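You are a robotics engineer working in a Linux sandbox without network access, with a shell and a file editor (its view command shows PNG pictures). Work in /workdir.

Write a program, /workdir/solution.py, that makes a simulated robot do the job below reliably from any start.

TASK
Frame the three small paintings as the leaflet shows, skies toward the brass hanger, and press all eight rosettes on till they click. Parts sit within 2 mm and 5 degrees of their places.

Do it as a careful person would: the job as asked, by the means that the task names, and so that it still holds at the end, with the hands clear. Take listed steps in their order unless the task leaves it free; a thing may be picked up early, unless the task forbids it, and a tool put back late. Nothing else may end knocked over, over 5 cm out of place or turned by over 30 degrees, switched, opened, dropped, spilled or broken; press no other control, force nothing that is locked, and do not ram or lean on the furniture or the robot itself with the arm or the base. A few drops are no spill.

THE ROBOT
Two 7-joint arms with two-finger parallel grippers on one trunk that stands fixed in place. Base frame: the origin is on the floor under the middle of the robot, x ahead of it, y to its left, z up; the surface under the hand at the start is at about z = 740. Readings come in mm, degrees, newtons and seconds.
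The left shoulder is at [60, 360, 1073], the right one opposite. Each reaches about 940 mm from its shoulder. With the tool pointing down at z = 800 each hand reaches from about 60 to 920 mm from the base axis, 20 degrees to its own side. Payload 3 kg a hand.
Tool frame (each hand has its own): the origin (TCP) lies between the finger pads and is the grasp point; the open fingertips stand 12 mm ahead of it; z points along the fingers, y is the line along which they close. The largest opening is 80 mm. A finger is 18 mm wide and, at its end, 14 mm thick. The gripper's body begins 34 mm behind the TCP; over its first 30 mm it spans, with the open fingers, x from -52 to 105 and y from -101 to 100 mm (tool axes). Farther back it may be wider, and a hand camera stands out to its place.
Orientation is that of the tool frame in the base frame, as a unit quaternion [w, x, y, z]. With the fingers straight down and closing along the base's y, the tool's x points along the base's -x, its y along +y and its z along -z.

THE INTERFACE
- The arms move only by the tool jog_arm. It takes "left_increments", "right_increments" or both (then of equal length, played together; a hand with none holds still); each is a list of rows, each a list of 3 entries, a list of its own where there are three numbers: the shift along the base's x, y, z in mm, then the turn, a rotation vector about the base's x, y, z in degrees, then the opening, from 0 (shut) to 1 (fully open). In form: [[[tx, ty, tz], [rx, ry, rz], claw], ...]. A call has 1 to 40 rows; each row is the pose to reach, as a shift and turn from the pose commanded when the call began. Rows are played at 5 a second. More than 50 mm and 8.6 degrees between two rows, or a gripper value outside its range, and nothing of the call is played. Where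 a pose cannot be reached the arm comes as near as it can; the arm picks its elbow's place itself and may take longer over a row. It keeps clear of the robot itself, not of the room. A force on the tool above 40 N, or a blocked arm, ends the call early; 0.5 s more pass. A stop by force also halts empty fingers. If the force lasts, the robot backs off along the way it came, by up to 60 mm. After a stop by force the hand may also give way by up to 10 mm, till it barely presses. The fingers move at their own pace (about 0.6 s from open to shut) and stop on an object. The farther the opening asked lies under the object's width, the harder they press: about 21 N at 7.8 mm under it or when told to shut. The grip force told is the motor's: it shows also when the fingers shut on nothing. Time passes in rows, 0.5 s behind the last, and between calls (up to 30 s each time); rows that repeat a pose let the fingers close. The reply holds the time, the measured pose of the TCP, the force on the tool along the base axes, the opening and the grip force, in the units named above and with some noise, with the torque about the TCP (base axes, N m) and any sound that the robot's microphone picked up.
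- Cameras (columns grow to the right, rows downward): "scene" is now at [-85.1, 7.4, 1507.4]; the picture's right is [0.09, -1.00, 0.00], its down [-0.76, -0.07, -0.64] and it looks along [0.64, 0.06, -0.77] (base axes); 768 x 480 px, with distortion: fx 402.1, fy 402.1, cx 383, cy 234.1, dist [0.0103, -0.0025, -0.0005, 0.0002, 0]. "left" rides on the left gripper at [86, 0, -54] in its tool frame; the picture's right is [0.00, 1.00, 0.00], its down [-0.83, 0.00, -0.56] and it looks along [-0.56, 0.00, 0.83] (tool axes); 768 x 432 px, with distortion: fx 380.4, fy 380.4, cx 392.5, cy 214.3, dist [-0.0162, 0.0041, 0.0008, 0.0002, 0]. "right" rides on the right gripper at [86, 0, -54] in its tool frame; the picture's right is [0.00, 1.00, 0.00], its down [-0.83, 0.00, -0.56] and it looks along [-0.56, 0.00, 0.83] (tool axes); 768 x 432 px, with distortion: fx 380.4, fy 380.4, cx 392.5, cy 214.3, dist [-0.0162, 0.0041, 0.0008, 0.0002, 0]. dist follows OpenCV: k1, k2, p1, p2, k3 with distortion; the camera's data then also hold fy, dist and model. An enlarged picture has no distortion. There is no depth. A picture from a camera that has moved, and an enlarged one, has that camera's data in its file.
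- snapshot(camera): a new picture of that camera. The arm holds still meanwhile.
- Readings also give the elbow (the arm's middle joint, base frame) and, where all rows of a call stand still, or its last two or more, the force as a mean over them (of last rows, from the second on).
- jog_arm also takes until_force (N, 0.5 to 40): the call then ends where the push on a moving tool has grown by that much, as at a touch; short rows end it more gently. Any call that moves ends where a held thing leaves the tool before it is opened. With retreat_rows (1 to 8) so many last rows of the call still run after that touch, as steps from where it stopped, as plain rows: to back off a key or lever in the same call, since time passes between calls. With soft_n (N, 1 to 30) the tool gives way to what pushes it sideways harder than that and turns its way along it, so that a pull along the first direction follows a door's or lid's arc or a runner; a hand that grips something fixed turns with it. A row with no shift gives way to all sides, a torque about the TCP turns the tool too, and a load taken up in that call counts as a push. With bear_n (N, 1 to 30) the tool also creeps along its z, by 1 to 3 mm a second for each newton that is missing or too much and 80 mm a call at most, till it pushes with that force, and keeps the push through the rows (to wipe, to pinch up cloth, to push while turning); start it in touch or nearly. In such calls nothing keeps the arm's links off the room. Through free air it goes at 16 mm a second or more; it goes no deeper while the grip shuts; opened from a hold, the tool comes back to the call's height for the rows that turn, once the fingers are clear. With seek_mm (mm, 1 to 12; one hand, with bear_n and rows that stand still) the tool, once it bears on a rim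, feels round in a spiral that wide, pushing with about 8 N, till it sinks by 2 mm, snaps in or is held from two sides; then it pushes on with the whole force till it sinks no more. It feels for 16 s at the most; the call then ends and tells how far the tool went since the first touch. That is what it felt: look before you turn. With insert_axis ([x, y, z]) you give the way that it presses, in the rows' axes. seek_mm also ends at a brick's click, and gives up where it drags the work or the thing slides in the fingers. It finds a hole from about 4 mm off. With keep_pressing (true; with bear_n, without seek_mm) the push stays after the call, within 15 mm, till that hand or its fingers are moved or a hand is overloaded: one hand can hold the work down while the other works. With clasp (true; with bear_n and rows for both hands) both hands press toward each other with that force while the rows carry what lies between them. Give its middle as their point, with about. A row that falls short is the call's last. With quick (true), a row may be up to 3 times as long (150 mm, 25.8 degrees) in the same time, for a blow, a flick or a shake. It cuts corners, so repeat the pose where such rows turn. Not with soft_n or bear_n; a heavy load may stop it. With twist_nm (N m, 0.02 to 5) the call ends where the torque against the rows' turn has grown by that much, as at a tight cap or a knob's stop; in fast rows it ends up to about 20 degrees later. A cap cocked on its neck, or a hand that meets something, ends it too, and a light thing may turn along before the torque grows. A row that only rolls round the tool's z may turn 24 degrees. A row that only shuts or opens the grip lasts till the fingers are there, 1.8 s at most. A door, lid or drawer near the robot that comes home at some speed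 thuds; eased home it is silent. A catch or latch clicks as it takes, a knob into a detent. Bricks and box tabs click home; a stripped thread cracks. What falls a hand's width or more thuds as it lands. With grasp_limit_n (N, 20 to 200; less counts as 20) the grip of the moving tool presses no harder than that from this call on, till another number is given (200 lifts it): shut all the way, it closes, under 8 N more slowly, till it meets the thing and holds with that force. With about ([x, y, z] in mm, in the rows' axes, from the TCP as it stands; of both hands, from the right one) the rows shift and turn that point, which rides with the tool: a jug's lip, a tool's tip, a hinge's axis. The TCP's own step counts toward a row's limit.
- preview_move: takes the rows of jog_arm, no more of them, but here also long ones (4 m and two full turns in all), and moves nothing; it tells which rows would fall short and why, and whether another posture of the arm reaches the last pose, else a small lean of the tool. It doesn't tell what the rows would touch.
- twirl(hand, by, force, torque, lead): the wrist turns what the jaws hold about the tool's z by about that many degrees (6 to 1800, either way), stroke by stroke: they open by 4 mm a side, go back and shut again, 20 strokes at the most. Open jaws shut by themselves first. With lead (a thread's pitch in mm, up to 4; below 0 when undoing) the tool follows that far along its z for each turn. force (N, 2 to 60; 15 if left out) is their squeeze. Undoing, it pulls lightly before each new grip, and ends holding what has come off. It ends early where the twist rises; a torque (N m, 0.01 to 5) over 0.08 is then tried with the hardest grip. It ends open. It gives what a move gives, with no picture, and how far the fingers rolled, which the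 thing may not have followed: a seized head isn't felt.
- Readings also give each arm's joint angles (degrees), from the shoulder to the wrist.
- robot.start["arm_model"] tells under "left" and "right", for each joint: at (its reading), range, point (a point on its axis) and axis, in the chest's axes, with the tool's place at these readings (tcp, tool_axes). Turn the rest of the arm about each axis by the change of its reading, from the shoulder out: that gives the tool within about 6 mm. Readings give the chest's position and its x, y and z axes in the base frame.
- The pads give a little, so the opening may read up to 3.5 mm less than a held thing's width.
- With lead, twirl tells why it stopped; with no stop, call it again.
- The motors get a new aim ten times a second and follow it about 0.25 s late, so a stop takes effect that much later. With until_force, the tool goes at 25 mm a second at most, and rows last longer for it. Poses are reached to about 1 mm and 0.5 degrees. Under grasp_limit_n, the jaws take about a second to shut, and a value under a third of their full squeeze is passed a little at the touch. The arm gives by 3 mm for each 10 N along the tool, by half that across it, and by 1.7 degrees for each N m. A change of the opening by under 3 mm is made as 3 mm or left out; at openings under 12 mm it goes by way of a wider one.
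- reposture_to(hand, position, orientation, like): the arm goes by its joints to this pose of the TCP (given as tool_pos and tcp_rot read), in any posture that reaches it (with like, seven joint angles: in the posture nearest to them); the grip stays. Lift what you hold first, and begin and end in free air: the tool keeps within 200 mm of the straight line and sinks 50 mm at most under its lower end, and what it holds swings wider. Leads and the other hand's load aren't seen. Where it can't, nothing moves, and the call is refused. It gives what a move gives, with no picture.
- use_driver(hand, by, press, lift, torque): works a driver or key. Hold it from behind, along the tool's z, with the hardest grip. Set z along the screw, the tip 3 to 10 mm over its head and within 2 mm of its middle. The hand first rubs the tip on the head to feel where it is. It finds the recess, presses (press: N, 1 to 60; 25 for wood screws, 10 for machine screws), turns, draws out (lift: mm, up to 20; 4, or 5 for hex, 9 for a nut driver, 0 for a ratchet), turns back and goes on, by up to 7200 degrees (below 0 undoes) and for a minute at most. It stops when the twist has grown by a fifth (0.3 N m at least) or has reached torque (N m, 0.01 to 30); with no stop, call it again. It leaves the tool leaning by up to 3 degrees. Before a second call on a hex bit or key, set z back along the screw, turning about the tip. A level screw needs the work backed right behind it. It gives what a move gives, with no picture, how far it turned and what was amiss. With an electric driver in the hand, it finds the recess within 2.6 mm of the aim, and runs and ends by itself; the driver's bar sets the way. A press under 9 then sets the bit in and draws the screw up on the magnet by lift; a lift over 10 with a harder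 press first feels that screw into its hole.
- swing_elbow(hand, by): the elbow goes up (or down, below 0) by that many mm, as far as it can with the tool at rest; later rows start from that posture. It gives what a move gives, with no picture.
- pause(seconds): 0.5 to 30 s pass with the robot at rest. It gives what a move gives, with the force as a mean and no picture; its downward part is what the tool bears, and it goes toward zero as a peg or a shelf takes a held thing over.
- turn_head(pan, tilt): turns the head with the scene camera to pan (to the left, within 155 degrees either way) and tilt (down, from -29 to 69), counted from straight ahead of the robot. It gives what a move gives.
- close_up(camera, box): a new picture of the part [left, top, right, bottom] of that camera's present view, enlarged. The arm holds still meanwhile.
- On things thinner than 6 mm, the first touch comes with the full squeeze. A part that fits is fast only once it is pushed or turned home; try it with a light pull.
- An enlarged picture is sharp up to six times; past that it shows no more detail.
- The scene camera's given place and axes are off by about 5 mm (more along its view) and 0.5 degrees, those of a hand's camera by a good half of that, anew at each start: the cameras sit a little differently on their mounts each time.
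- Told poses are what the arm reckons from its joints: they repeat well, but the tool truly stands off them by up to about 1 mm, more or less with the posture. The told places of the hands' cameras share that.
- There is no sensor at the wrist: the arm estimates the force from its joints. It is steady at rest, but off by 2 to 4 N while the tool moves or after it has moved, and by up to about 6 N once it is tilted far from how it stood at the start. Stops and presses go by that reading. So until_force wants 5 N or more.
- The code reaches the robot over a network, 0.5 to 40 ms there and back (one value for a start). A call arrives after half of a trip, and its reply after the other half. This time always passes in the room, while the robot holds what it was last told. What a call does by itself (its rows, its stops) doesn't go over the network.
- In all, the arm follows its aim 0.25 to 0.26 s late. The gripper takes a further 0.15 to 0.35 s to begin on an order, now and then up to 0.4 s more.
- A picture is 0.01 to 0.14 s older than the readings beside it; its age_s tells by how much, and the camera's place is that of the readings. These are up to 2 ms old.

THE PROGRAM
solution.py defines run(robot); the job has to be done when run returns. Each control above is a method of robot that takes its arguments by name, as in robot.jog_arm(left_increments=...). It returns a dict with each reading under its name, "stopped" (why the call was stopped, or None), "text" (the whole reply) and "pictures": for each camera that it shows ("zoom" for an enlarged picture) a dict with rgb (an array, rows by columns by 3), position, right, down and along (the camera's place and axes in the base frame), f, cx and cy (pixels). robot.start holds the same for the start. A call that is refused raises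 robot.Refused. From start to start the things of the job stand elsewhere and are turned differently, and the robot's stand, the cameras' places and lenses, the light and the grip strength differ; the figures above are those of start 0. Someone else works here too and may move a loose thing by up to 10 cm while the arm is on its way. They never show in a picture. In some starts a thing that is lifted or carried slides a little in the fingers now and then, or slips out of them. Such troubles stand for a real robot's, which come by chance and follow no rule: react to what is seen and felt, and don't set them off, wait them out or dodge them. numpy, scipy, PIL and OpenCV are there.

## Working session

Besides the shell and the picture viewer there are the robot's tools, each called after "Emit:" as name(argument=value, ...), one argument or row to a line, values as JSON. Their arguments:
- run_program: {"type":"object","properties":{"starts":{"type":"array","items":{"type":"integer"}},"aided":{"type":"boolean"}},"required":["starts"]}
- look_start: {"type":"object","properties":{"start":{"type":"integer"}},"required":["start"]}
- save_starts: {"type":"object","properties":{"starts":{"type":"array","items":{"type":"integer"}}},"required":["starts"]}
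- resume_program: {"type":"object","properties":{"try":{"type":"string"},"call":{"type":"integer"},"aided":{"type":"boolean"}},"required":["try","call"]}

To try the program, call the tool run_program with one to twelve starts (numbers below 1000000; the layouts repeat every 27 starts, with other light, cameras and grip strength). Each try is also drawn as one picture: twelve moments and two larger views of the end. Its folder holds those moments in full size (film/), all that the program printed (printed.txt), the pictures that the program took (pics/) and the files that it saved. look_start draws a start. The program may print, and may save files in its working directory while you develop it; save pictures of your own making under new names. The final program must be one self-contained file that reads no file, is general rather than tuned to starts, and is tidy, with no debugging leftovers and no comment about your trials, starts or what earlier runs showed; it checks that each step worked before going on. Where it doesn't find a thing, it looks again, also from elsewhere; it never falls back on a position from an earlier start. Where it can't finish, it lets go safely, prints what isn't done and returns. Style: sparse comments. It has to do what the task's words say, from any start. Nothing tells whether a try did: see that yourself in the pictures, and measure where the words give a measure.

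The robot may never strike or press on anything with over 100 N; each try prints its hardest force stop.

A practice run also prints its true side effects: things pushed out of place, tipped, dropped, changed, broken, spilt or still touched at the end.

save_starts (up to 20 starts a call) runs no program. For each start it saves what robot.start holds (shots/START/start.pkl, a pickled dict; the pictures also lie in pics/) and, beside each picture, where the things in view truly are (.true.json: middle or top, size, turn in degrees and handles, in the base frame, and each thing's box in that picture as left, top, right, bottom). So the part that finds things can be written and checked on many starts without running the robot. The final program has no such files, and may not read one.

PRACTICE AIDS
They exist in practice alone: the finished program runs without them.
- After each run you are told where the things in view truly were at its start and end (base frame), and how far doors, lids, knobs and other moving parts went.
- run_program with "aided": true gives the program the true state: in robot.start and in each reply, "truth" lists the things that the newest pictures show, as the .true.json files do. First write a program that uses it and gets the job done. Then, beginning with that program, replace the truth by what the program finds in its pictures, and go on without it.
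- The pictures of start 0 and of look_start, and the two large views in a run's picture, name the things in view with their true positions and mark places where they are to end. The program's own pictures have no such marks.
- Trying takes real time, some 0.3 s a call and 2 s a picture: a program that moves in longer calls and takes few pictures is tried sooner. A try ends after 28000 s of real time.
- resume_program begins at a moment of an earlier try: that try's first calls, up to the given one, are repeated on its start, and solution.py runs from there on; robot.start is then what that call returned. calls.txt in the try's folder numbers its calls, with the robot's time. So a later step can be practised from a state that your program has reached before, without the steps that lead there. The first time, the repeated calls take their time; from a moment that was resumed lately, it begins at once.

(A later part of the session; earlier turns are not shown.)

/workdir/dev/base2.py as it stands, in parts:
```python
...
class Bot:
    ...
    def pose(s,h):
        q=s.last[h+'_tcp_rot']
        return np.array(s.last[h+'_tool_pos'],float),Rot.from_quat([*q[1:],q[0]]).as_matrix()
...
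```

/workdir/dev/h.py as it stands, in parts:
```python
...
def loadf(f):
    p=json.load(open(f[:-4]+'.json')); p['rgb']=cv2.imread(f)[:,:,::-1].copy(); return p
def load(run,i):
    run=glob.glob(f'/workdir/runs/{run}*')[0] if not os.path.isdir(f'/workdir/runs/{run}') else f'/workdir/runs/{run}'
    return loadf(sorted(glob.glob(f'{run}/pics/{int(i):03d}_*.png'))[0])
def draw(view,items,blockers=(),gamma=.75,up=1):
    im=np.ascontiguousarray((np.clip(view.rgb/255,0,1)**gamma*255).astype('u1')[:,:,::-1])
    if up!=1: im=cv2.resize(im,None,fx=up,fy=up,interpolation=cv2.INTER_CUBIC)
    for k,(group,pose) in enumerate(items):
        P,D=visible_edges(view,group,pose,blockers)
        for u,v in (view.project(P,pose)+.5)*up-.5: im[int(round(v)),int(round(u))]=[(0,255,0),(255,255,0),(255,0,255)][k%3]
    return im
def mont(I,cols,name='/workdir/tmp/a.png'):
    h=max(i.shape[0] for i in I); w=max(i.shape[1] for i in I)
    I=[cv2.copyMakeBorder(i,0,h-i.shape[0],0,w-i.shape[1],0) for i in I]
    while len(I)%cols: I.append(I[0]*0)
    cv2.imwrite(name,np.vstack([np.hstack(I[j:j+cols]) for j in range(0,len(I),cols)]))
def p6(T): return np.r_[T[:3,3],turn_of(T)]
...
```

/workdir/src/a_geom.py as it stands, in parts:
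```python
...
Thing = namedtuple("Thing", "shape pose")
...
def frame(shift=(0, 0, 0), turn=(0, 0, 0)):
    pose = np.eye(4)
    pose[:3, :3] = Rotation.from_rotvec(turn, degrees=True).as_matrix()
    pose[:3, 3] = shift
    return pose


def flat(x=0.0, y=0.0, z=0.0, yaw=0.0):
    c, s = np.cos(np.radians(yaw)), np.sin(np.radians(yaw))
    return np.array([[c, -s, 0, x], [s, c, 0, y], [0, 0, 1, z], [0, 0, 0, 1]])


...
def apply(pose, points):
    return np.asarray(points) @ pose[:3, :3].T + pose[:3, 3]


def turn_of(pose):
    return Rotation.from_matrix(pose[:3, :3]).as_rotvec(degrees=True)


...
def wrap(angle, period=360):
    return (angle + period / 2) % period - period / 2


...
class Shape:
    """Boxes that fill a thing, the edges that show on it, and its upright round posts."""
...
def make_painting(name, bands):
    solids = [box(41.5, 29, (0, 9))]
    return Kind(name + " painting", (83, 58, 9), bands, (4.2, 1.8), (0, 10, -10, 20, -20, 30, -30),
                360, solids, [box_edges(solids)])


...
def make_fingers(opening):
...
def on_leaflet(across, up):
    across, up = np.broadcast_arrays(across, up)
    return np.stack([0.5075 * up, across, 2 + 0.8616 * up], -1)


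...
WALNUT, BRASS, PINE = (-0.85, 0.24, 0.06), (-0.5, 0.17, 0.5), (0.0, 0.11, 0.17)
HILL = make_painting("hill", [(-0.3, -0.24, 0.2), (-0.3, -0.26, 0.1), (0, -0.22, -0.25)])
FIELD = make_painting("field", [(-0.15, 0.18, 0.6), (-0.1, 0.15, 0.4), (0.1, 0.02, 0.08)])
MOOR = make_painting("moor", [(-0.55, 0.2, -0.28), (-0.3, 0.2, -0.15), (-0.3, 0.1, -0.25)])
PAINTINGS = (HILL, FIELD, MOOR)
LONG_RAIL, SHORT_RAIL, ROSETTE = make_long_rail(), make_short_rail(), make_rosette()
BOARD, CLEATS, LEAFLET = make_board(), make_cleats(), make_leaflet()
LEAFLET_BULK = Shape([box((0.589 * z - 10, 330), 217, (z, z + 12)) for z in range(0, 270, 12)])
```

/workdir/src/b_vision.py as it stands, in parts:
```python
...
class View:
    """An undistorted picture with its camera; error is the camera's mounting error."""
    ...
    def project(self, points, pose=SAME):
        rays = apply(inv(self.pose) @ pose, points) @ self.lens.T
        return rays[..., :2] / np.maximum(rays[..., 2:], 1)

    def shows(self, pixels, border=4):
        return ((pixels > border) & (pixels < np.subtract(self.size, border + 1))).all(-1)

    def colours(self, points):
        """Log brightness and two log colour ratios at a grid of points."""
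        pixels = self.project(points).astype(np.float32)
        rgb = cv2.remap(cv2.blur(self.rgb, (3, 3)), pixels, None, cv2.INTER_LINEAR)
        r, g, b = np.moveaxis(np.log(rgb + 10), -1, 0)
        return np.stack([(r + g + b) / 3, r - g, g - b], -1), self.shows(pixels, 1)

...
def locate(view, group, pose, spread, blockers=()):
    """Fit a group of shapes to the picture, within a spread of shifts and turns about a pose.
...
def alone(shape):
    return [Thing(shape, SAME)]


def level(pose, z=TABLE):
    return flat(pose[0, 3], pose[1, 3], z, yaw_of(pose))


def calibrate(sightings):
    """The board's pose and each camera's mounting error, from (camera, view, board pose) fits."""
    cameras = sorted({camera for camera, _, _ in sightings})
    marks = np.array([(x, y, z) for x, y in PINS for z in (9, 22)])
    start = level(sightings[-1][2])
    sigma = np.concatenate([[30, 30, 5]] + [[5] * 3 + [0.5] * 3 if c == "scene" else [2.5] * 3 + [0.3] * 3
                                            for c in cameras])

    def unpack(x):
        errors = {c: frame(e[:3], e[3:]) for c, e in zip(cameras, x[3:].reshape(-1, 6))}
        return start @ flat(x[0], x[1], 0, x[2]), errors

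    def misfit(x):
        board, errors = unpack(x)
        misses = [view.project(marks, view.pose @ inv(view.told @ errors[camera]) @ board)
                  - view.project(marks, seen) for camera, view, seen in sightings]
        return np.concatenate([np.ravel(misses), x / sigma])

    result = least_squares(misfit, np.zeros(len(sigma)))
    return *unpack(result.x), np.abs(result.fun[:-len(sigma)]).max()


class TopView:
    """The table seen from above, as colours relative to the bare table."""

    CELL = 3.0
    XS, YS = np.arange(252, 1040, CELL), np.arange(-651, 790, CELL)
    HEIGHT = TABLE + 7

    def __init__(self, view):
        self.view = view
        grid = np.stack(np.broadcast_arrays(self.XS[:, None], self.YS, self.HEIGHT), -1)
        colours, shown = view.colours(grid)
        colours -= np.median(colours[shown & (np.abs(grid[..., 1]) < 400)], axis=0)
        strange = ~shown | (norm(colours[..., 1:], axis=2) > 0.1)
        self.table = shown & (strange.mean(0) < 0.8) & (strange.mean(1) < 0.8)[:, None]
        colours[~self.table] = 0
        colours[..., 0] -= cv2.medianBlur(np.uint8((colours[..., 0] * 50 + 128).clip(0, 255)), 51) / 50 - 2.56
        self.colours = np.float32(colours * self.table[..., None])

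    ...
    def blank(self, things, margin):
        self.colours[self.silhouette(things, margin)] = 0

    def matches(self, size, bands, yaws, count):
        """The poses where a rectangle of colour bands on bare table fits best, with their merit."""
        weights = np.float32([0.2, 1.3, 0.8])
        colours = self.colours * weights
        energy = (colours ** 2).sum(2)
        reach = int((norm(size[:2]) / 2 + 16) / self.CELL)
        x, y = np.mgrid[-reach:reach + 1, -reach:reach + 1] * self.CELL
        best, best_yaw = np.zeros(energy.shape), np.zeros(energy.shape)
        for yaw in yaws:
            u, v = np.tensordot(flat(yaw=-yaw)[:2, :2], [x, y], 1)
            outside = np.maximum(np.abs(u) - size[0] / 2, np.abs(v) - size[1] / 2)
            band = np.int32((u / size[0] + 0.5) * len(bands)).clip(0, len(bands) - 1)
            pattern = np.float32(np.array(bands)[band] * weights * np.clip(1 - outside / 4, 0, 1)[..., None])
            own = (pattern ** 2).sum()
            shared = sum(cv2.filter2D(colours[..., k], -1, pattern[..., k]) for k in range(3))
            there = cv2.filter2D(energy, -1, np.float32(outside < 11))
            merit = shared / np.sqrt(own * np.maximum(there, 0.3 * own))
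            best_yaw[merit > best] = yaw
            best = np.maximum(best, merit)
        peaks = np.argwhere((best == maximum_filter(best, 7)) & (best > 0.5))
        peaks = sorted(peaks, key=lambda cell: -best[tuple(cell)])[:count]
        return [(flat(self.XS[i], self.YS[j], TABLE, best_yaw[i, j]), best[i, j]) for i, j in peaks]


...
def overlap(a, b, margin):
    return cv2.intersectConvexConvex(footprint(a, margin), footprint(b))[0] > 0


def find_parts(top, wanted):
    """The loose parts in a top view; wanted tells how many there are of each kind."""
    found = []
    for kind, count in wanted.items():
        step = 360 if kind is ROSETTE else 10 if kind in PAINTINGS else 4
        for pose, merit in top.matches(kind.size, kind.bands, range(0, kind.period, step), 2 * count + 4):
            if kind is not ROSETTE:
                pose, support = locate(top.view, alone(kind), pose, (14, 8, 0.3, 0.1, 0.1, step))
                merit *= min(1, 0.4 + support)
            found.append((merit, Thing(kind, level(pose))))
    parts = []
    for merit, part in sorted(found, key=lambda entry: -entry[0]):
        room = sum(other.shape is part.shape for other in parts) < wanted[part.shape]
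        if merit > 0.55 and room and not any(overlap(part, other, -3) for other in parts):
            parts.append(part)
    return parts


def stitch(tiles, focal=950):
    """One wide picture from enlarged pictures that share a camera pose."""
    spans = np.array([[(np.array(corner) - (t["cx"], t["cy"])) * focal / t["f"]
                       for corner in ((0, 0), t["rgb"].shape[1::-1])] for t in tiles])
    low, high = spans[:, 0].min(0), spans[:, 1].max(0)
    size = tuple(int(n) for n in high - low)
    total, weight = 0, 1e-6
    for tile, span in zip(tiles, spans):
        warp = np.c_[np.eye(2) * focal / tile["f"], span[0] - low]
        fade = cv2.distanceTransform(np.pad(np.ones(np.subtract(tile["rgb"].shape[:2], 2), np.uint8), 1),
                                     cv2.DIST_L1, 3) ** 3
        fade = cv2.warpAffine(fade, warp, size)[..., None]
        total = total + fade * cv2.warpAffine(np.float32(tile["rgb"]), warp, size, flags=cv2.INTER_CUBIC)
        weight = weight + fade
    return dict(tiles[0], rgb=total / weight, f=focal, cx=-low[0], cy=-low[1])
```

View /workdir/tmp/a.png

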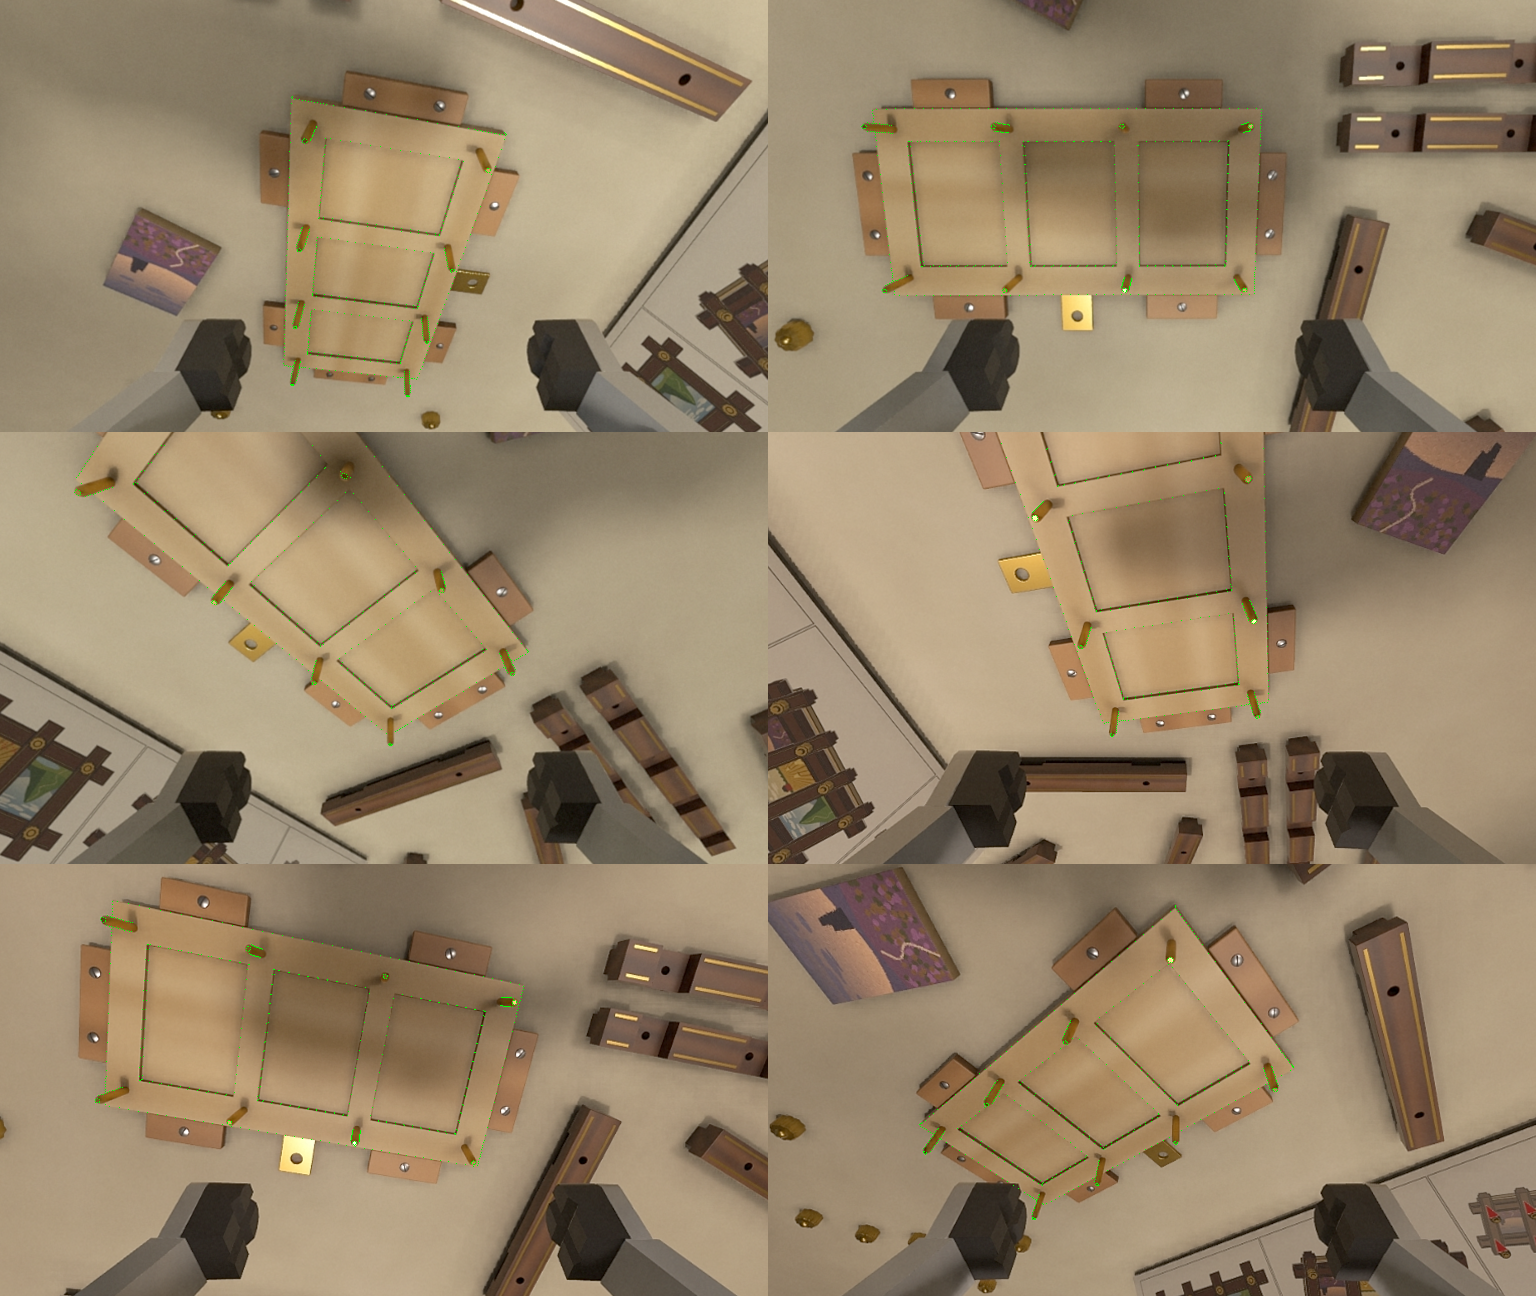

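```bash
cd /workdir/dev; cat > u2.py <<'E'
from h import *
import pickle
NOM=frame([86,0,-54],turn_of(np.array([[0,1,0],[-.8272,0,-.5618],[-.5618,0,.8272]]).T))
cal=pickle.load(open('/workdir/tmp/cal.pkl','rb'))
marks=np.array([(x,y,z) for x,y in PINS for z in (9,22)])
for s in range(12):
    d=f'/workdir/runs/008_start{s}'; B=cal[s][0]; o=[]
    for h in SIDE:
        S=[]
        for f in sorted(glob.glob(d+f'/pics/*_{h}.png'))[1:]:
            w=View(loadf(f),cal[s][1][h]); p,q=locate(w,alone(BOARD),level(B),(8,8,8,.6,.6,2),[Thing(make_fingers(80),w.told@inv(NOM))]); S.append((w,p))
        def mis(x):
            b=B@flat(x[0],x[1],0,x[2]); e=frame(x[3:6],x[6:9])
            return np.r_[np.ravel([w.project(marks,w.pose@inv(w.told@e)@b)-w.project(marks,p) for w,p in S]),x/[30,30,5,2.5,2.5,5,.3,.3,.3]]
        r=least_squares(mis,np.zeros(9)); o+=[p6(B@flat(r.x[0],r.x[1],0,r.x[2]))[[0,1,5]],r.x[3:],'%.2f'%np.abs(r.fun[:-9]).max()]
    print(s,*o)
E
python3 u2.py; head -c 1500 ../runs/008_start3/printed.txt
```

```text
0 [659.14  30.4    0.21] [ 0.46  2.82 -0.55  0.18  0.01  0.01] 0.31 [659.38  31.52   0.15] [-0.68  0.3  -1.47  0.18 -0.05  0.06] 0.36
1 [659.03 -19.31   0.26] [ 0.51  0.75 -5.57  0.17  0.05 -0.  ] 0.42 [659.86 -18.22   0.03] [ 0.48  1.42  2.35  0.08  0.17 -0.04] 0.84
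2 [660.53 -20.54   0.22] [ 0.32  1.04 -3.11  0.21  0.22  0.05] 0.39 [659.67 -21.95  -0.12] [ 3.59 -0.63  1.46  0.09  0.14  0.1 ] 0.55
3 [659.3   79.25  -0.06] [-0.1  -4.02 -0.39 -0.25  0.04  0.14] 0.54 [658.18  81.11   0.01] [-1.88 -1.25  4.6   0.09 -0.04 -0.05] 0.36
4 [660.93  30.25   0.07] [-2.16 -1.12  0.55  0.14 -0.13 -0.05] 0.19 [660.93  28.85   0.01] [2.19 1.38 1.03 0.07 0.01 0.12] 0.67
5 [660.81 180.64   0.19] [-0.21  2.59 -5.42 -0.    0.31 -0.  ] 0.68 [661.22 178.96  -0.27] [-2.31  2.63  0.8   0.01 -0.31  0.08] 0.52
6 [660.62 -19.43   0.01] [ 1.06  0.99 -5.33 -0.04  0.11 -0.05] 0.59 [659.79 -19.9   -0.28] [-2.05  2.27  0.35  0.08 -0.06  0.11] 1.02
7 [661.17 180.7   -0.81] [  1.07  -0.57 -11.55  -0.08  -0.35   0.1 ] 1.27 [659.72 182.64  -0.29] [ 0.96  1.61  1.67 -0.19 -0.2   0.23] 0.82
8 [660.68  29.59   0.09] [-0.45  0.25 -3.86 -0.03 -0.08  0.06] 0.51 [660.89  28.22   0.06] [2.64 0.42 0.63 0.16 0.24 0.1 ] 0.76
9 [660.41 -19.07  -0.01] [ 0.44  0.89 -4.01  0.   -0.04  0.15] 0.55 [661.35 -18.9   -0.76] [ 1.35 -0.37 -2.38  0.29 -0.17  0.02] 0.80
10 [709.56  31.27   0.01] [-0.67  0.03 -2.67  0.3  -0.13 -0.05] 0.58 [710.29  31.81  -0.19] [-2.24 -2.08 -2.65  0.05 -0.08 -0.03] 0.29
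11 [661.14  31.28  -0.04] [-0.58  2.25  2.97 -0.08 -0.12 -0.07] 0.30 [661.93  29.58  -0.06] [-1.14 -0.56  3.78  0.05 -0.03  0.07] 0.42
time: 5.9
left_tool_pos: [349.7, 650.5, 999.8]
left_tcp_rot: [0.0, 0.0, 1.0, 0.0]
left_force: [1.2, -0.2, -1.8]
left_moment: [0.22, 0.13, 0.08]
left_gripper_width: 80.0
left_finger_force: 0.1
left_joint angles: [-18.4, -20.3, -26.8, 149.4, -11.8, 49.5, -36.0]
left_elbow: [9.9, 383.0, 1395.0]
right_tool_pos: [349.1, -649.7, 999.9]
right_tcp_rot: [0.001, -0.002, 1.0, 0.002]
right_force: [1.7, 0.5, -0.3]
right_moment: [0.25, 0.19, 0.19]
right_gripper_width: 80.0
right_finger_force: 0.0
right_joint angles: [-19.2, -20.3, -26.1, 149.5, -11.3, 49.5, -36.6]
right_elbow: [9.9, -381.0, 1395.0]
right joints allow a turn about the tool's z of: [170.0, -210.0]
chest position: [-0.1, 0.3, 1073.1]
chest axes: [[1.0, -0.0001, 0.0], [0.0001, 1.0, -0.0001], [0.0, 0.0001, 1.0]]
head pan, tilt: [12.9, 49.9]
[np.float64(165.5017020483118), np.float64(127.8270621151679), np.float64(433.4078137093277), np.float64(310.48631866312036)] 2.63 times; it has an f, cx and cy of its own
[np.float64(384.3242818182671), np.float64(147.2747526810944), np.float64(678.542440053126), np.float64(368.7772491384394)] 2.17 times; it has an f, cx and cy of its own
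time: 34.9
left_tool_pos: [351.2, 650.0, 1000.0]
left_tcp_rot: [0.001, 0.001, 1.0, 0.001]
left_force: [2.0, -0.2, -0.6]
left_moment: [0.01, 0.17, -0.26]
left_gripper_width: 80.0
left_finger_force: 0.0
left_joint angles: [12.2, -32.0, -56.4, 147.9, -32.4, 55.6, -20.2]
left_elbow: [-50.8, 454.1, 1364.9]
right_tool_pos: [349.1, -650.9, 1000.2]
right_tcp_rot: 
```

```bash
cd /workdir; python3 - <<'E'
s=open('src/b_vision.py').read()
a=s.index('def calibrate'); b=s.index('class TopView')
s=s[:a]+'''def calibrate(sightings, board, board_spread, camera_spread):
    """The board's pose and a camera's mounting error that best explain (view, board pose) fits."""
    marks = np.array([(x, y, z) for x, y in PINS for z in (9, 22)])
    spread = np.concatenate([board_spread, camera_spread])

    def unpack(x):
        return board @ flat(x[0], x[1], 0, x[2]), frame(x[3:6], x[6:])

    def misfit(x):
        pose, error = unpack(x)
        misses = [view.project(marks, view.pose @ inv(view.told @ error) @ pose) - view.project(marks, seen)
                  for view, seen in sightings]
        return np.concatenate([np.ravel(misses), x / spread])

    result = least_squares(misfit, np.zeros(9))
    return *unpack(result.x), np.abs(result.fun[:-9]).max()


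'''+s[b:]
open('src/b_vision.py','w').write(s)
E
cat > dev/u1.py <<'E'
from h import *
import pickle
NOM=frame([86,0,-54],turn_of(np.array([[0,1,0],[-.8272,0,-.5618],[-.5618,0,.8272]]).T))
out={}
for s in range(12):
    d=f'/workdir/runs/008_start{s}'
    v=View(stitch([loadf(f) for f in sorted(glob.glob(d+'/pics/*_zoom.png'))]))
    top=TopView(v)
    best=max((locate(v,alone(BOARD),p,(14,14,15,.5,.5,6))+(m,) for p,m in top.matches((130,255),[PINE],range(-30,31,6),3)),key=lambda r:r[1])
    B=best[0]; err={}; bs=[]
    for h in SIDE:
        S=[]
        for f in sorted(glob.glob(d+f'/pics/*_{h}.png'))[1:]:
            w=View(loadf(f)); p,q=locate(w,alone(BOARD),level(B),(25,25,14,.6,.6,2),[Thing(make_fingers(80),w.told@inv(NOM))]); S.append((w,p))
        b,err[h],res=calibrate(S,level(B),(30,30,3),(2.5,2.5,5,.3,.3,.3)); bs.append(b)
    board=level((bs[0]+bs[1])/2)
    _,err['scene'],res=calibrate([(v,B)],board,(.01,.01,.01),(4,4,9,.5,.5,.5))
    print(s,'%.2f'%best[1],p6(board)[[0,1,5]],p6(err['scene']),'%.2f'%res); out[s]=(board,err)
pickle.dump(out,open('/workdir/tmp/cal.pkl','wb'))
E
cat > dev/u3.py <<'E'
from h import *
import pickle
cal=pickle.load(open('/workdir/tmp/cal.pkl','rb')); I=[]; COL={k:[] for k in PAINTINGS}
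for s in range(12):
    d=f'/workdir/runs/008_start{s}'; B,err=cal[s]; t0=time.time()
    w=View(loadf(glob.glob(d+'/pics/004_scene.png')[0]),err['scene'])
    L,q=locate(w,alone(LEAFLET),B@flat(225,-10),(45,50,1,.5,2,7))
    v=View(stitch([loadf(f) for f in sorted(glob.glob(d+'/pics/*_zoom.png'))]),err['scene'])
    top=TopView(v); top.blank([Thing(BOARD,B),Thing(CLEATS,B),Thing(LEAFLET_BULK,level(L))],2)
    parts=find_parts(top,{HILL:1,FIELD:1,MOOR:1,LONG_RAIL:2,SHORT_RAIL:4,ROSETTE:8})
    E={}
    for t in map(true_thing,json.load(open(d+'/truth.json'))):
        c=[p for p in parts if p.shape is t.shape]
        if not c: print('missing',t.shape.name); continue
        e=min((p6(inv(t.pose)@p.pose) for p in c),key=lambda e:norm(e[:2]))
        E.setdefault(t.shape.name[-4:] if t.shape not in PAINTINGS else 'p',[]).append((norm(e[:2]),abs(wrap(e[5],t.shape.period))))
        if t.shape in PAINTINGS:
            g=np.stack(np.broadcast_arrays(np.linspace(-39,39,40)[:,None],np.linspace(-26,26,20),9.),-1)
            c=v.colours(apply(t.pose,g))[0]; tab=np.median(v.colours(apply(t.pose,g*[2.2,3,0]))[0].reshape(-1,3),0)
            COL[t.shape].append((c-tab).reshape(5,-1,3).mean(1))
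    print(s,'leaflet %.2f'%q,p6(inv(B)@L),len(parts),{k:np.max(e,0).round(1).tolist() for k,e in E.items()},'t %.1f'%(time.time()-t0))
    if s in (1,3,6,7): I+=[draw(v,[(alone(p.shape),p.pose) for p in parts]+[(alone(LEAFLET),L)])]
for k in COL: print(k.name,np.median(COL[k],0).round(2).tolist(),np.std(COL[k],0).max(0))
mont(I,1)
E
cd dev; python3 u1.py; python3 u3.py
```

```text
0 0.86 [659.26  30.96   0.18] [-1.39  0.35  5.92 -0.18 -0.37 -0.25] 0.09
1 0.86 [659.44 -18.77   0.14] [ 1.86 -0.1   1.41 -0.17  0.17 -0.24] 0.24
2 0.87 [660.12 -21.25   0.06] [ 1.28  0.22  0.68 -0.21  0.33 -0.03] 0.09
3 0.87 [658.74  80.18  -0.03] [-1.49 -0.17 -0.69 -0.05 -0.33 -0.06] 0.09
4 0.88 [660.93  29.55   0.04] [ 0.5  -1.19  8.91  0.09 -0.03  0.08] 0.18
5 0.84 [660.98 179.8   -0.02] [ 0.05 -0.83  4.07  0.04 -0.08 -0.25] 0.13
6 0.85 [660.21 -19.66  -0.13] [-1.01 -2.38 -8.38  0.48 -0.02  0.66] 0.33
7 0.86 [660.48 181.67  -0.57] [-0.61 -2.21  0.62  0.33  0.27  0.28] 0.29
8 0.88 [660.79  28.9    0.08] [ 2.43 -0.94  3.49  0.25  0.39 -0.46] 0.21
9 0.88 [660.87 -18.99  -0.39] [-1.19 -1.06 -0.2   0.05  0.11  0.24] 0.30
10 0.89 [709.92  31.54  -0.09] [-0.85 -1.63 -0.49  0.22 -0.11  0.37] 0.20
11 0.86 [661.54  30.43  -0.05] [ 1.78 -0.94  1.08  0.04  0.25 -0.31] 0.18
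0 leaflet 0.63 [203.   -20.68   0.41  -0.03  -1.74  -0.3 ] 17 {'p': [1.1, 0.2], 'rail': [1.9, 0.5], 'ette': [3.6, 18.0]} t 6.4
1 leaflet 0.65 [205.21   2.81  -0.06  -0.2    1.06  -1.47] 16 {'p': [1.5, 0.4], 'rail': [186.7, 60.2], 'ette': [5.0, 10.0]} t 6.3
2 leaflet 0.65 [207.76  -4.14  -0.01  -0.03  -0.43   1.81] 17 {'p': [3.0, 0.8], 'rail': [2.2, 1.0], 'ette': [4.5, 17.0]} t 6.4
3 leaflet 0.59 [209.26  -9.13   0.21   0.01  -1.64  -1.58] 17 {'p': [1.9, 0.3], 'rail': [1.1, 0.6], 'ette': [8.0, 16.0]} t 6.4
4 leaflet 0.62 [203.26  -1.55  -0.11  -0.24   0.62  -0.96] 17 {'p': [3.4, 0.6], 'rail': [2.4, 0.5], 'ette': [3.6, 17.0]} t 6.3
5 leaflet 0.63 [209.81 -13.88   0.17   0.11  -1.78  -0.87] 17 {'p': [1.1, 0.8], 'rail': [2.0, 0.6], 'ette': [4.1, 17.0]} t 6.5
6 leaflet 0.49 [211.41  47.29   0.15  -0.02  -0.71   0.2 ] 17 {'p': [1.0, 0.4], 'rail': [1.6, 0.7], 'ette': [5.1, 18.0]} t 6.3
7 leaflet 0.67 [205.41 -21.83   0.16   0.22  -1.23   1.37] 17 {'p': [4.7, 1.0], 'rail': [8.4, 0.6], 'ette': [8.1, 18.0]} t 6.4
8 leaflet 0.64 [198.81 -14.09   0.36   0.01  -1.55   2.06] 16 {'p': [2.2, 0.6], 'rail': [260.2, 0.7], 'ette': [4.5, 13.0]} t 6.3
9 leaflet 0.59 [214.91   2.42  -0.01  -0.01   0.53  -0.78] 16 {'p': [3.7, 1.3], 'rail': [152.0, 37.8], 'ette': [5.0, 15.0]} t 6.4
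10 leaflet 0.60 [193.76  10.18   0.33   0.    -1.54  -2.07] 16 {'p': [1.0, 0.5], 'rail': [342.7, 20.7], 'ette': [5.8, 16.0]} t 6.2
11 leaflet 0.43 [185.6  -29.48   0.12  -0.14  -0.91   3.76] 17 {'p': [1.6, 0.3], 'rail': [2.9, 0.4], 'ette': [4.1, 17.0]} t 6.5
hill painting [[-0.1599999964237213, -0.15000000596046448, 0.18000000715255737], [-0.4099999964237213, -0.2199999988079071, 0.18000000715255737], [-0.10999999940395355, -0.1599999964237213, 0.029999999329447746], [0.07000000029802322, -0.14000000059604645, -0.11999999731779099], [0.11999999731779099, -0.15000000596046448, -0.2199999988079071]] [0.05 0.01 0.04]
field painting [[-0.2199999988079071, 0.20000000298023224, 0.5299999713897705], [-0.17000000178813934, 0.1599999964237213, 0.5400000214576721], [-0.23999999463558197, 0.15000000596046448, 0.46000000834465027], [0.10999999940395355, 0.029999999329447746, 0.05999999865889549], [0.17000000178813934, -0.009999999776482582, 0.009999999776482582]] [0.04 0.01 0.06]
moor painting [[-0.3700000047683716, 0.18000000715255737, -0.20000000298023224], [-0.38999998569488525, 0.17000000178813934, -0.23999999463558197], [-0.17000000178813934, 0.11999999731779099, -0.09000000357627869], [-0.11999999731779099, 0.10999999940395355, -0.07999999821186066], [-0.30000001192092896, 0.009999999776482582, -0.23000000417232513]] [0.09 0.03 0.03]
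```

```bash
cd /workdir; python3 - <<'E'
s=open('src/a_geom.py').read()
a=s.index('HILL = make'); b=s.index('PAINTINGS = ')
s=s[:a]+'''HILL = make_painting("hill", [(-0.3, -0.18, 0.18), (-0.2, -0.18, 0.06), (0.1, -0.15, -0.18)])
FIELD = make_painting("field", [(-0.2, 0.18, 0.53), (-0.15, 0.12, 0.39), (0.15, 0.01, 0.03)])
MOOR = make_painting("moor", [(-0.38, 0.18, -0.22), (-0.2, 0.13, -0.12), (-0.22, 0.05, -0.17)])
'''+s[b:]
open('src/a_geom.py','w').write(s)
E
cat > dev/u4.py <<'E'
from h import *
import pickle
cal=pickle.load(open('/workdir/tmp/cal.pkl','rb')); I=[]
for s in (1,8,9,10):
    d=f'/workdir/runs/008_start{s}'; B,err=cal[s]
    v=View(stitch([loadf(f) for f in sorted(glob.glob(d+'/pics/*_zoom.png'))]),err['scene'])
    top=TopView(v); top.blank([Thing(BOARD,B),Thing(CLEATS,B),Thing(LEAFLET_BULK,B@flat(205))],2)
    T=list(map(true_thing,json.load(open(d+'/truth.json'))))
    for kind in (LONG_RAIL,SHORT_RAIL):
        o=[]
        for p,m in top.matches(kind.size,kind.bands,range(0,180,4),12):
            p2,q=locate(v,alone(kind),p,(14,8,.3,.1,.1,4))
            e=min(norm((t.pose-p2)[:2,3]) for t in T if t.shape is kind)
            o.append('%.2f/%.2f/%d'%(m,q,e))
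        print(s,kind.name,*o)
    I.append(np.clip(128+top.colours[::-1,::-1]*[100,400,200],0,255).astype('u1'))
mont(I,2)
E
cd dev; python3 u4.py
```

```text
1 long rail 0.85/0.84/1 0.81/0.35/22 0.74/0.25/352 0.74/0.22/385 0.74/0.21/339 0.74/0.24/414 0.74/0.26/310 0.74/0.26/431 0.73/0.34/275 0.73/0.25/298 0.72/0.90/1 0.72/0.37/186
1 short rail 0.92/0.73/0 0.90/0.82/0 0.90/0.81/0 0.90/0.87/0 0.89/0.67/0 0.87/0.53/128 0.86/0.42/135 0.85/0.47/128 0.85/0.55/181 0.85/0.54/152 0.84/0.51/178 0.76/0.42/49
8 long rail 0.85/0.87/1 0.85/0.77/1 0.81/0.61/75 0.80/0.37/114 0.78/0.29/164 0.76/0.31/113 0.74/0.54/231 0.74/0.29/206 0.73/0.41/211 0.73/0.45/166 0.72/0.44/188 0.72/0.44/188
8 short rail 0.91/0.87/1 0.91/0.88/1 0.90/0.81/1 0.87/0.57/231 0.87/0.55/193 0.87/0.57/214 0.85/0.49/136 0.85/0.53/170 0.84/0.63/162 0.84/0.48/144 0.84/0.47/141 0.83/0.53/144
9 long rail 0.77/0.32/303 0.77/0.92/2 0.75/0.40/256 0.74/0.38/155 0.73/0.36/208 0.73/0.21/246 0.73/0.23/266 0.71/0.36/49 0.68/0.32/365 0.67/0.24/359 0.62/0.24/383 0.61/0.24/359
9 short rail 0.92/0.77/3 0.90/0.88/2 0.87/0.78/5 0.81/0.72/4 0.81/0.56/292 0.79/0.57/193 0.76/0.43/307 0.75/0.51/199 0.73/0.54/229 0.72/0.55/209 0.69/0.39/80 0.69/0.36/101
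10 long rail 0.85/0.83/0 0.85/0.82/0 0.73/0.28/186 0.73/0.24/262 0.73/0.29/292 0.73/0.22/218 0.73/0.22/261 0.72/0.24/123 0.70/0.31/225 0.68/0.29/69 0.67/0.34/223 0.65/0.43/271
10 short rail 0.91/0.79/1 0.90/0.80/1 0.87/0.80/2 0.86/0.56/227 0.86/0.77/1 0.85/0.52/190 0.84/0.50/235 0.83/0.55/140 0.83/0.55/215 0.83/0.49/181 0.82/0.52/154 0.82/0.52/154
```

View /workdir/tmp/a.png

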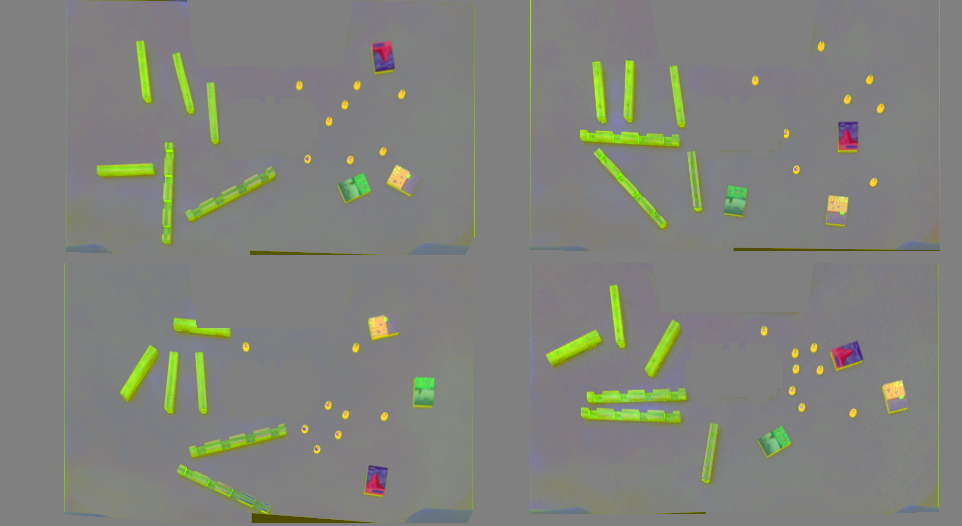

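```bash
cd /workdir; python3 - <<'E'
s=open('src/b_vision.py').read()
a=s.index('def find_parts'); b=s.index('def stitch')
s=s[:a]+'''def find_parts(top, wanted):
    """The loose parts in a top view; wanted tells how many there are of each kind."""
    parts = []
    for kind, step in ((LONG_RAIL, 4), (SHORT_RAIL, 6), (HILL, 15), (MOOR, 15), (FIELD, 15), (ROSETTE, 36)):
        if not wanted[kind]:
            continue
        sure, likely = [], []
        for pose, merit in top.matches(kind.size, kind.bands, range(0, kind.period, step), 30):
            if len(sure) == wanted[kind] or any(overlap(Thing(kind, pose), other, -4) for other in parts + sure):
                continue
            if kind is not ROSETTE:
                pose, merit = locate(top.view, alone(kind), pose, (14, 8, 0.3, 0.1, 0.1, step))
            if merit > 0.7:
                sure.append(Thing(kind, level(pose)))
            elif merit > 0.5:
                likely.append((merit, Thing(kind, level(pose))))
        for _, part in sorted(likely, key=lambda entry: -entry[0]):
            if len(sure) < wanted[kind] and not any(overlap(part, other, -4) for other in parts + sure):
                sure.append(part)
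        top.blank([Thing(Shape(kind.bulk), part.pose) for part in sure], 3)
        parts += sure
    return parts


'''+s[b:]
s=s.replace("CELL = 3.0","CELL = 4.0").replace("255)), 51)","255)), 41)").replace("maximum_filter(best, 7)","maximum_filter(best, 5)")
s=s.replace("return np.stack([(r + g + b) / 3, r - g, g - b], -1), self.shows(pixels, 1)","return np.stack([(r + g + b) / 3, r - g, g - b], -1), rgb.max(-1) > 0")
open('src/b_vision.py','w').write(s)
E
cd dev; sed -i 's/^for k in COL.*//; s/^mont.*//' u3.py; python3 u3.py; cat > u5.py <<'E'
from h import *
import pickle
B,err=pickle.load(open('/workdir/tmp/cal.pkl','rb'))[0]
v=View(load('003',3),err['scene'])
L,q=locate(v,alone(LEAFLET),B@flat(205,-10),(45,60,1,.5,2,7)); print(q,p6(inv(B)@L))
U,V=np.meshgrid(np.arange(220,-220,-.5),np.arange(310,-5,-.5))
im=cv2.remap(v.rgb,np.float32(v.project(on_leaflet(U,V),L)),None,cv2.INTER_CUBIC).clip(0,255).astype('u1')[:,:,::-1]
mont([im,draw(v,[(alone(LEAFLET),L)])],2)
E
python3 u5.py
```

```text
0 leaflet 0.63 [203.   -20.68   0.41  -0.03  -1.74  -0.3 ] 17 {'p': [1.1, 0.3], 'rail': [1.9, 0.5], 'ette': [5.8, 18.0]} t 2.8
1 leaflet 0.65 [205.21   2.81  -0.06  -0.2    1.06  -1.47] 17 {'p': [1.5, 0.4], 'rail': [1.4, 0.4], 'ette': [4.5, 10.0]} t 2.7
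2 leaflet 0.65 [207.76  -4.14  -0.01  -0.03  -0.43   1.81] 17 {'p': [3.1, 0.9], 'rail': [2.6, 1.2], 'ette': [5.0, 17.0]} t 2.6
3 leaflet 0.59 [209.26  -9.13   0.21   0.01  -1.64  -1.58] 17 {'p': [1.9, 0.3], 'rail': [1.1, 0.6], 'ette': [6.7, 16.0]} t 2.6
4 leaflet 0.62 [203.26  -1.55  -0.11  -0.24   0.62  -0.96] 17 {'p': [3.4, 0.6], 'rail': [2.4, 0.5], 'ette': [4.5, 17.0]} t 2.5
5 leaflet 0.63 [209.81 -13.88   0.17   0.11  -1.78  -0.87] 17 {'p': [1.1, 0.8], 'rail': [2.0, 0.6], 'ette': [5.1, 17.0]} t 2.7
6 leaflet 0.49 [211.41  47.29   0.15  -0.02  -0.71   0.2 ] 17 {'p': [1.0, 0.4], 'rail': [1.6, 0.7], 'ette': [5.0, 18.0]} t 2.6
7 leaflet 0.67 [205.41 -21.83   0.16   0.22  -1.23   1.37] 17 {'p': [4.7, 1.0], 'rail': [8.4, 0.6], 'ette': [8.5, 18.0]} t 2.7
8 leaflet 0.64 [198.81 -14.09   0.36   0.01  -1.55   2.06] 17 {'p': [2.2, 0.5], 'rail': [1.9, 0.3], 'ette': [4.5, 13.0]} t 2.6
9 leaflet 0.59 [214.91   2.42  -0.01  -0.01   0.53  -0.78] 17 {'p': [3.7, 1.2], 'rail': [5.7, 0.5], 'ette': [6.4, 15.0]} t 2.7
10 leaflet 0.60 [193.76  10.18   0.33   0.    -1.54  -2.07] 17 {'p': [1.0, 0.5], 'rail': [2.1, 0.3], 'ette': [5.1, 16.0]} t 2.6
11 leaflet 0.43 [185.6  -29.48   0.12  -0.14  -0.91   3.76] 17 {'p': [1.6, 0.3], 'rail': [2.9, 0.4], 'ette': [4.2, 17.0]} t 2.4
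0.6202749140893471 [202.33 -21.08   0.5    0.01  -0.08  -0.17]
```

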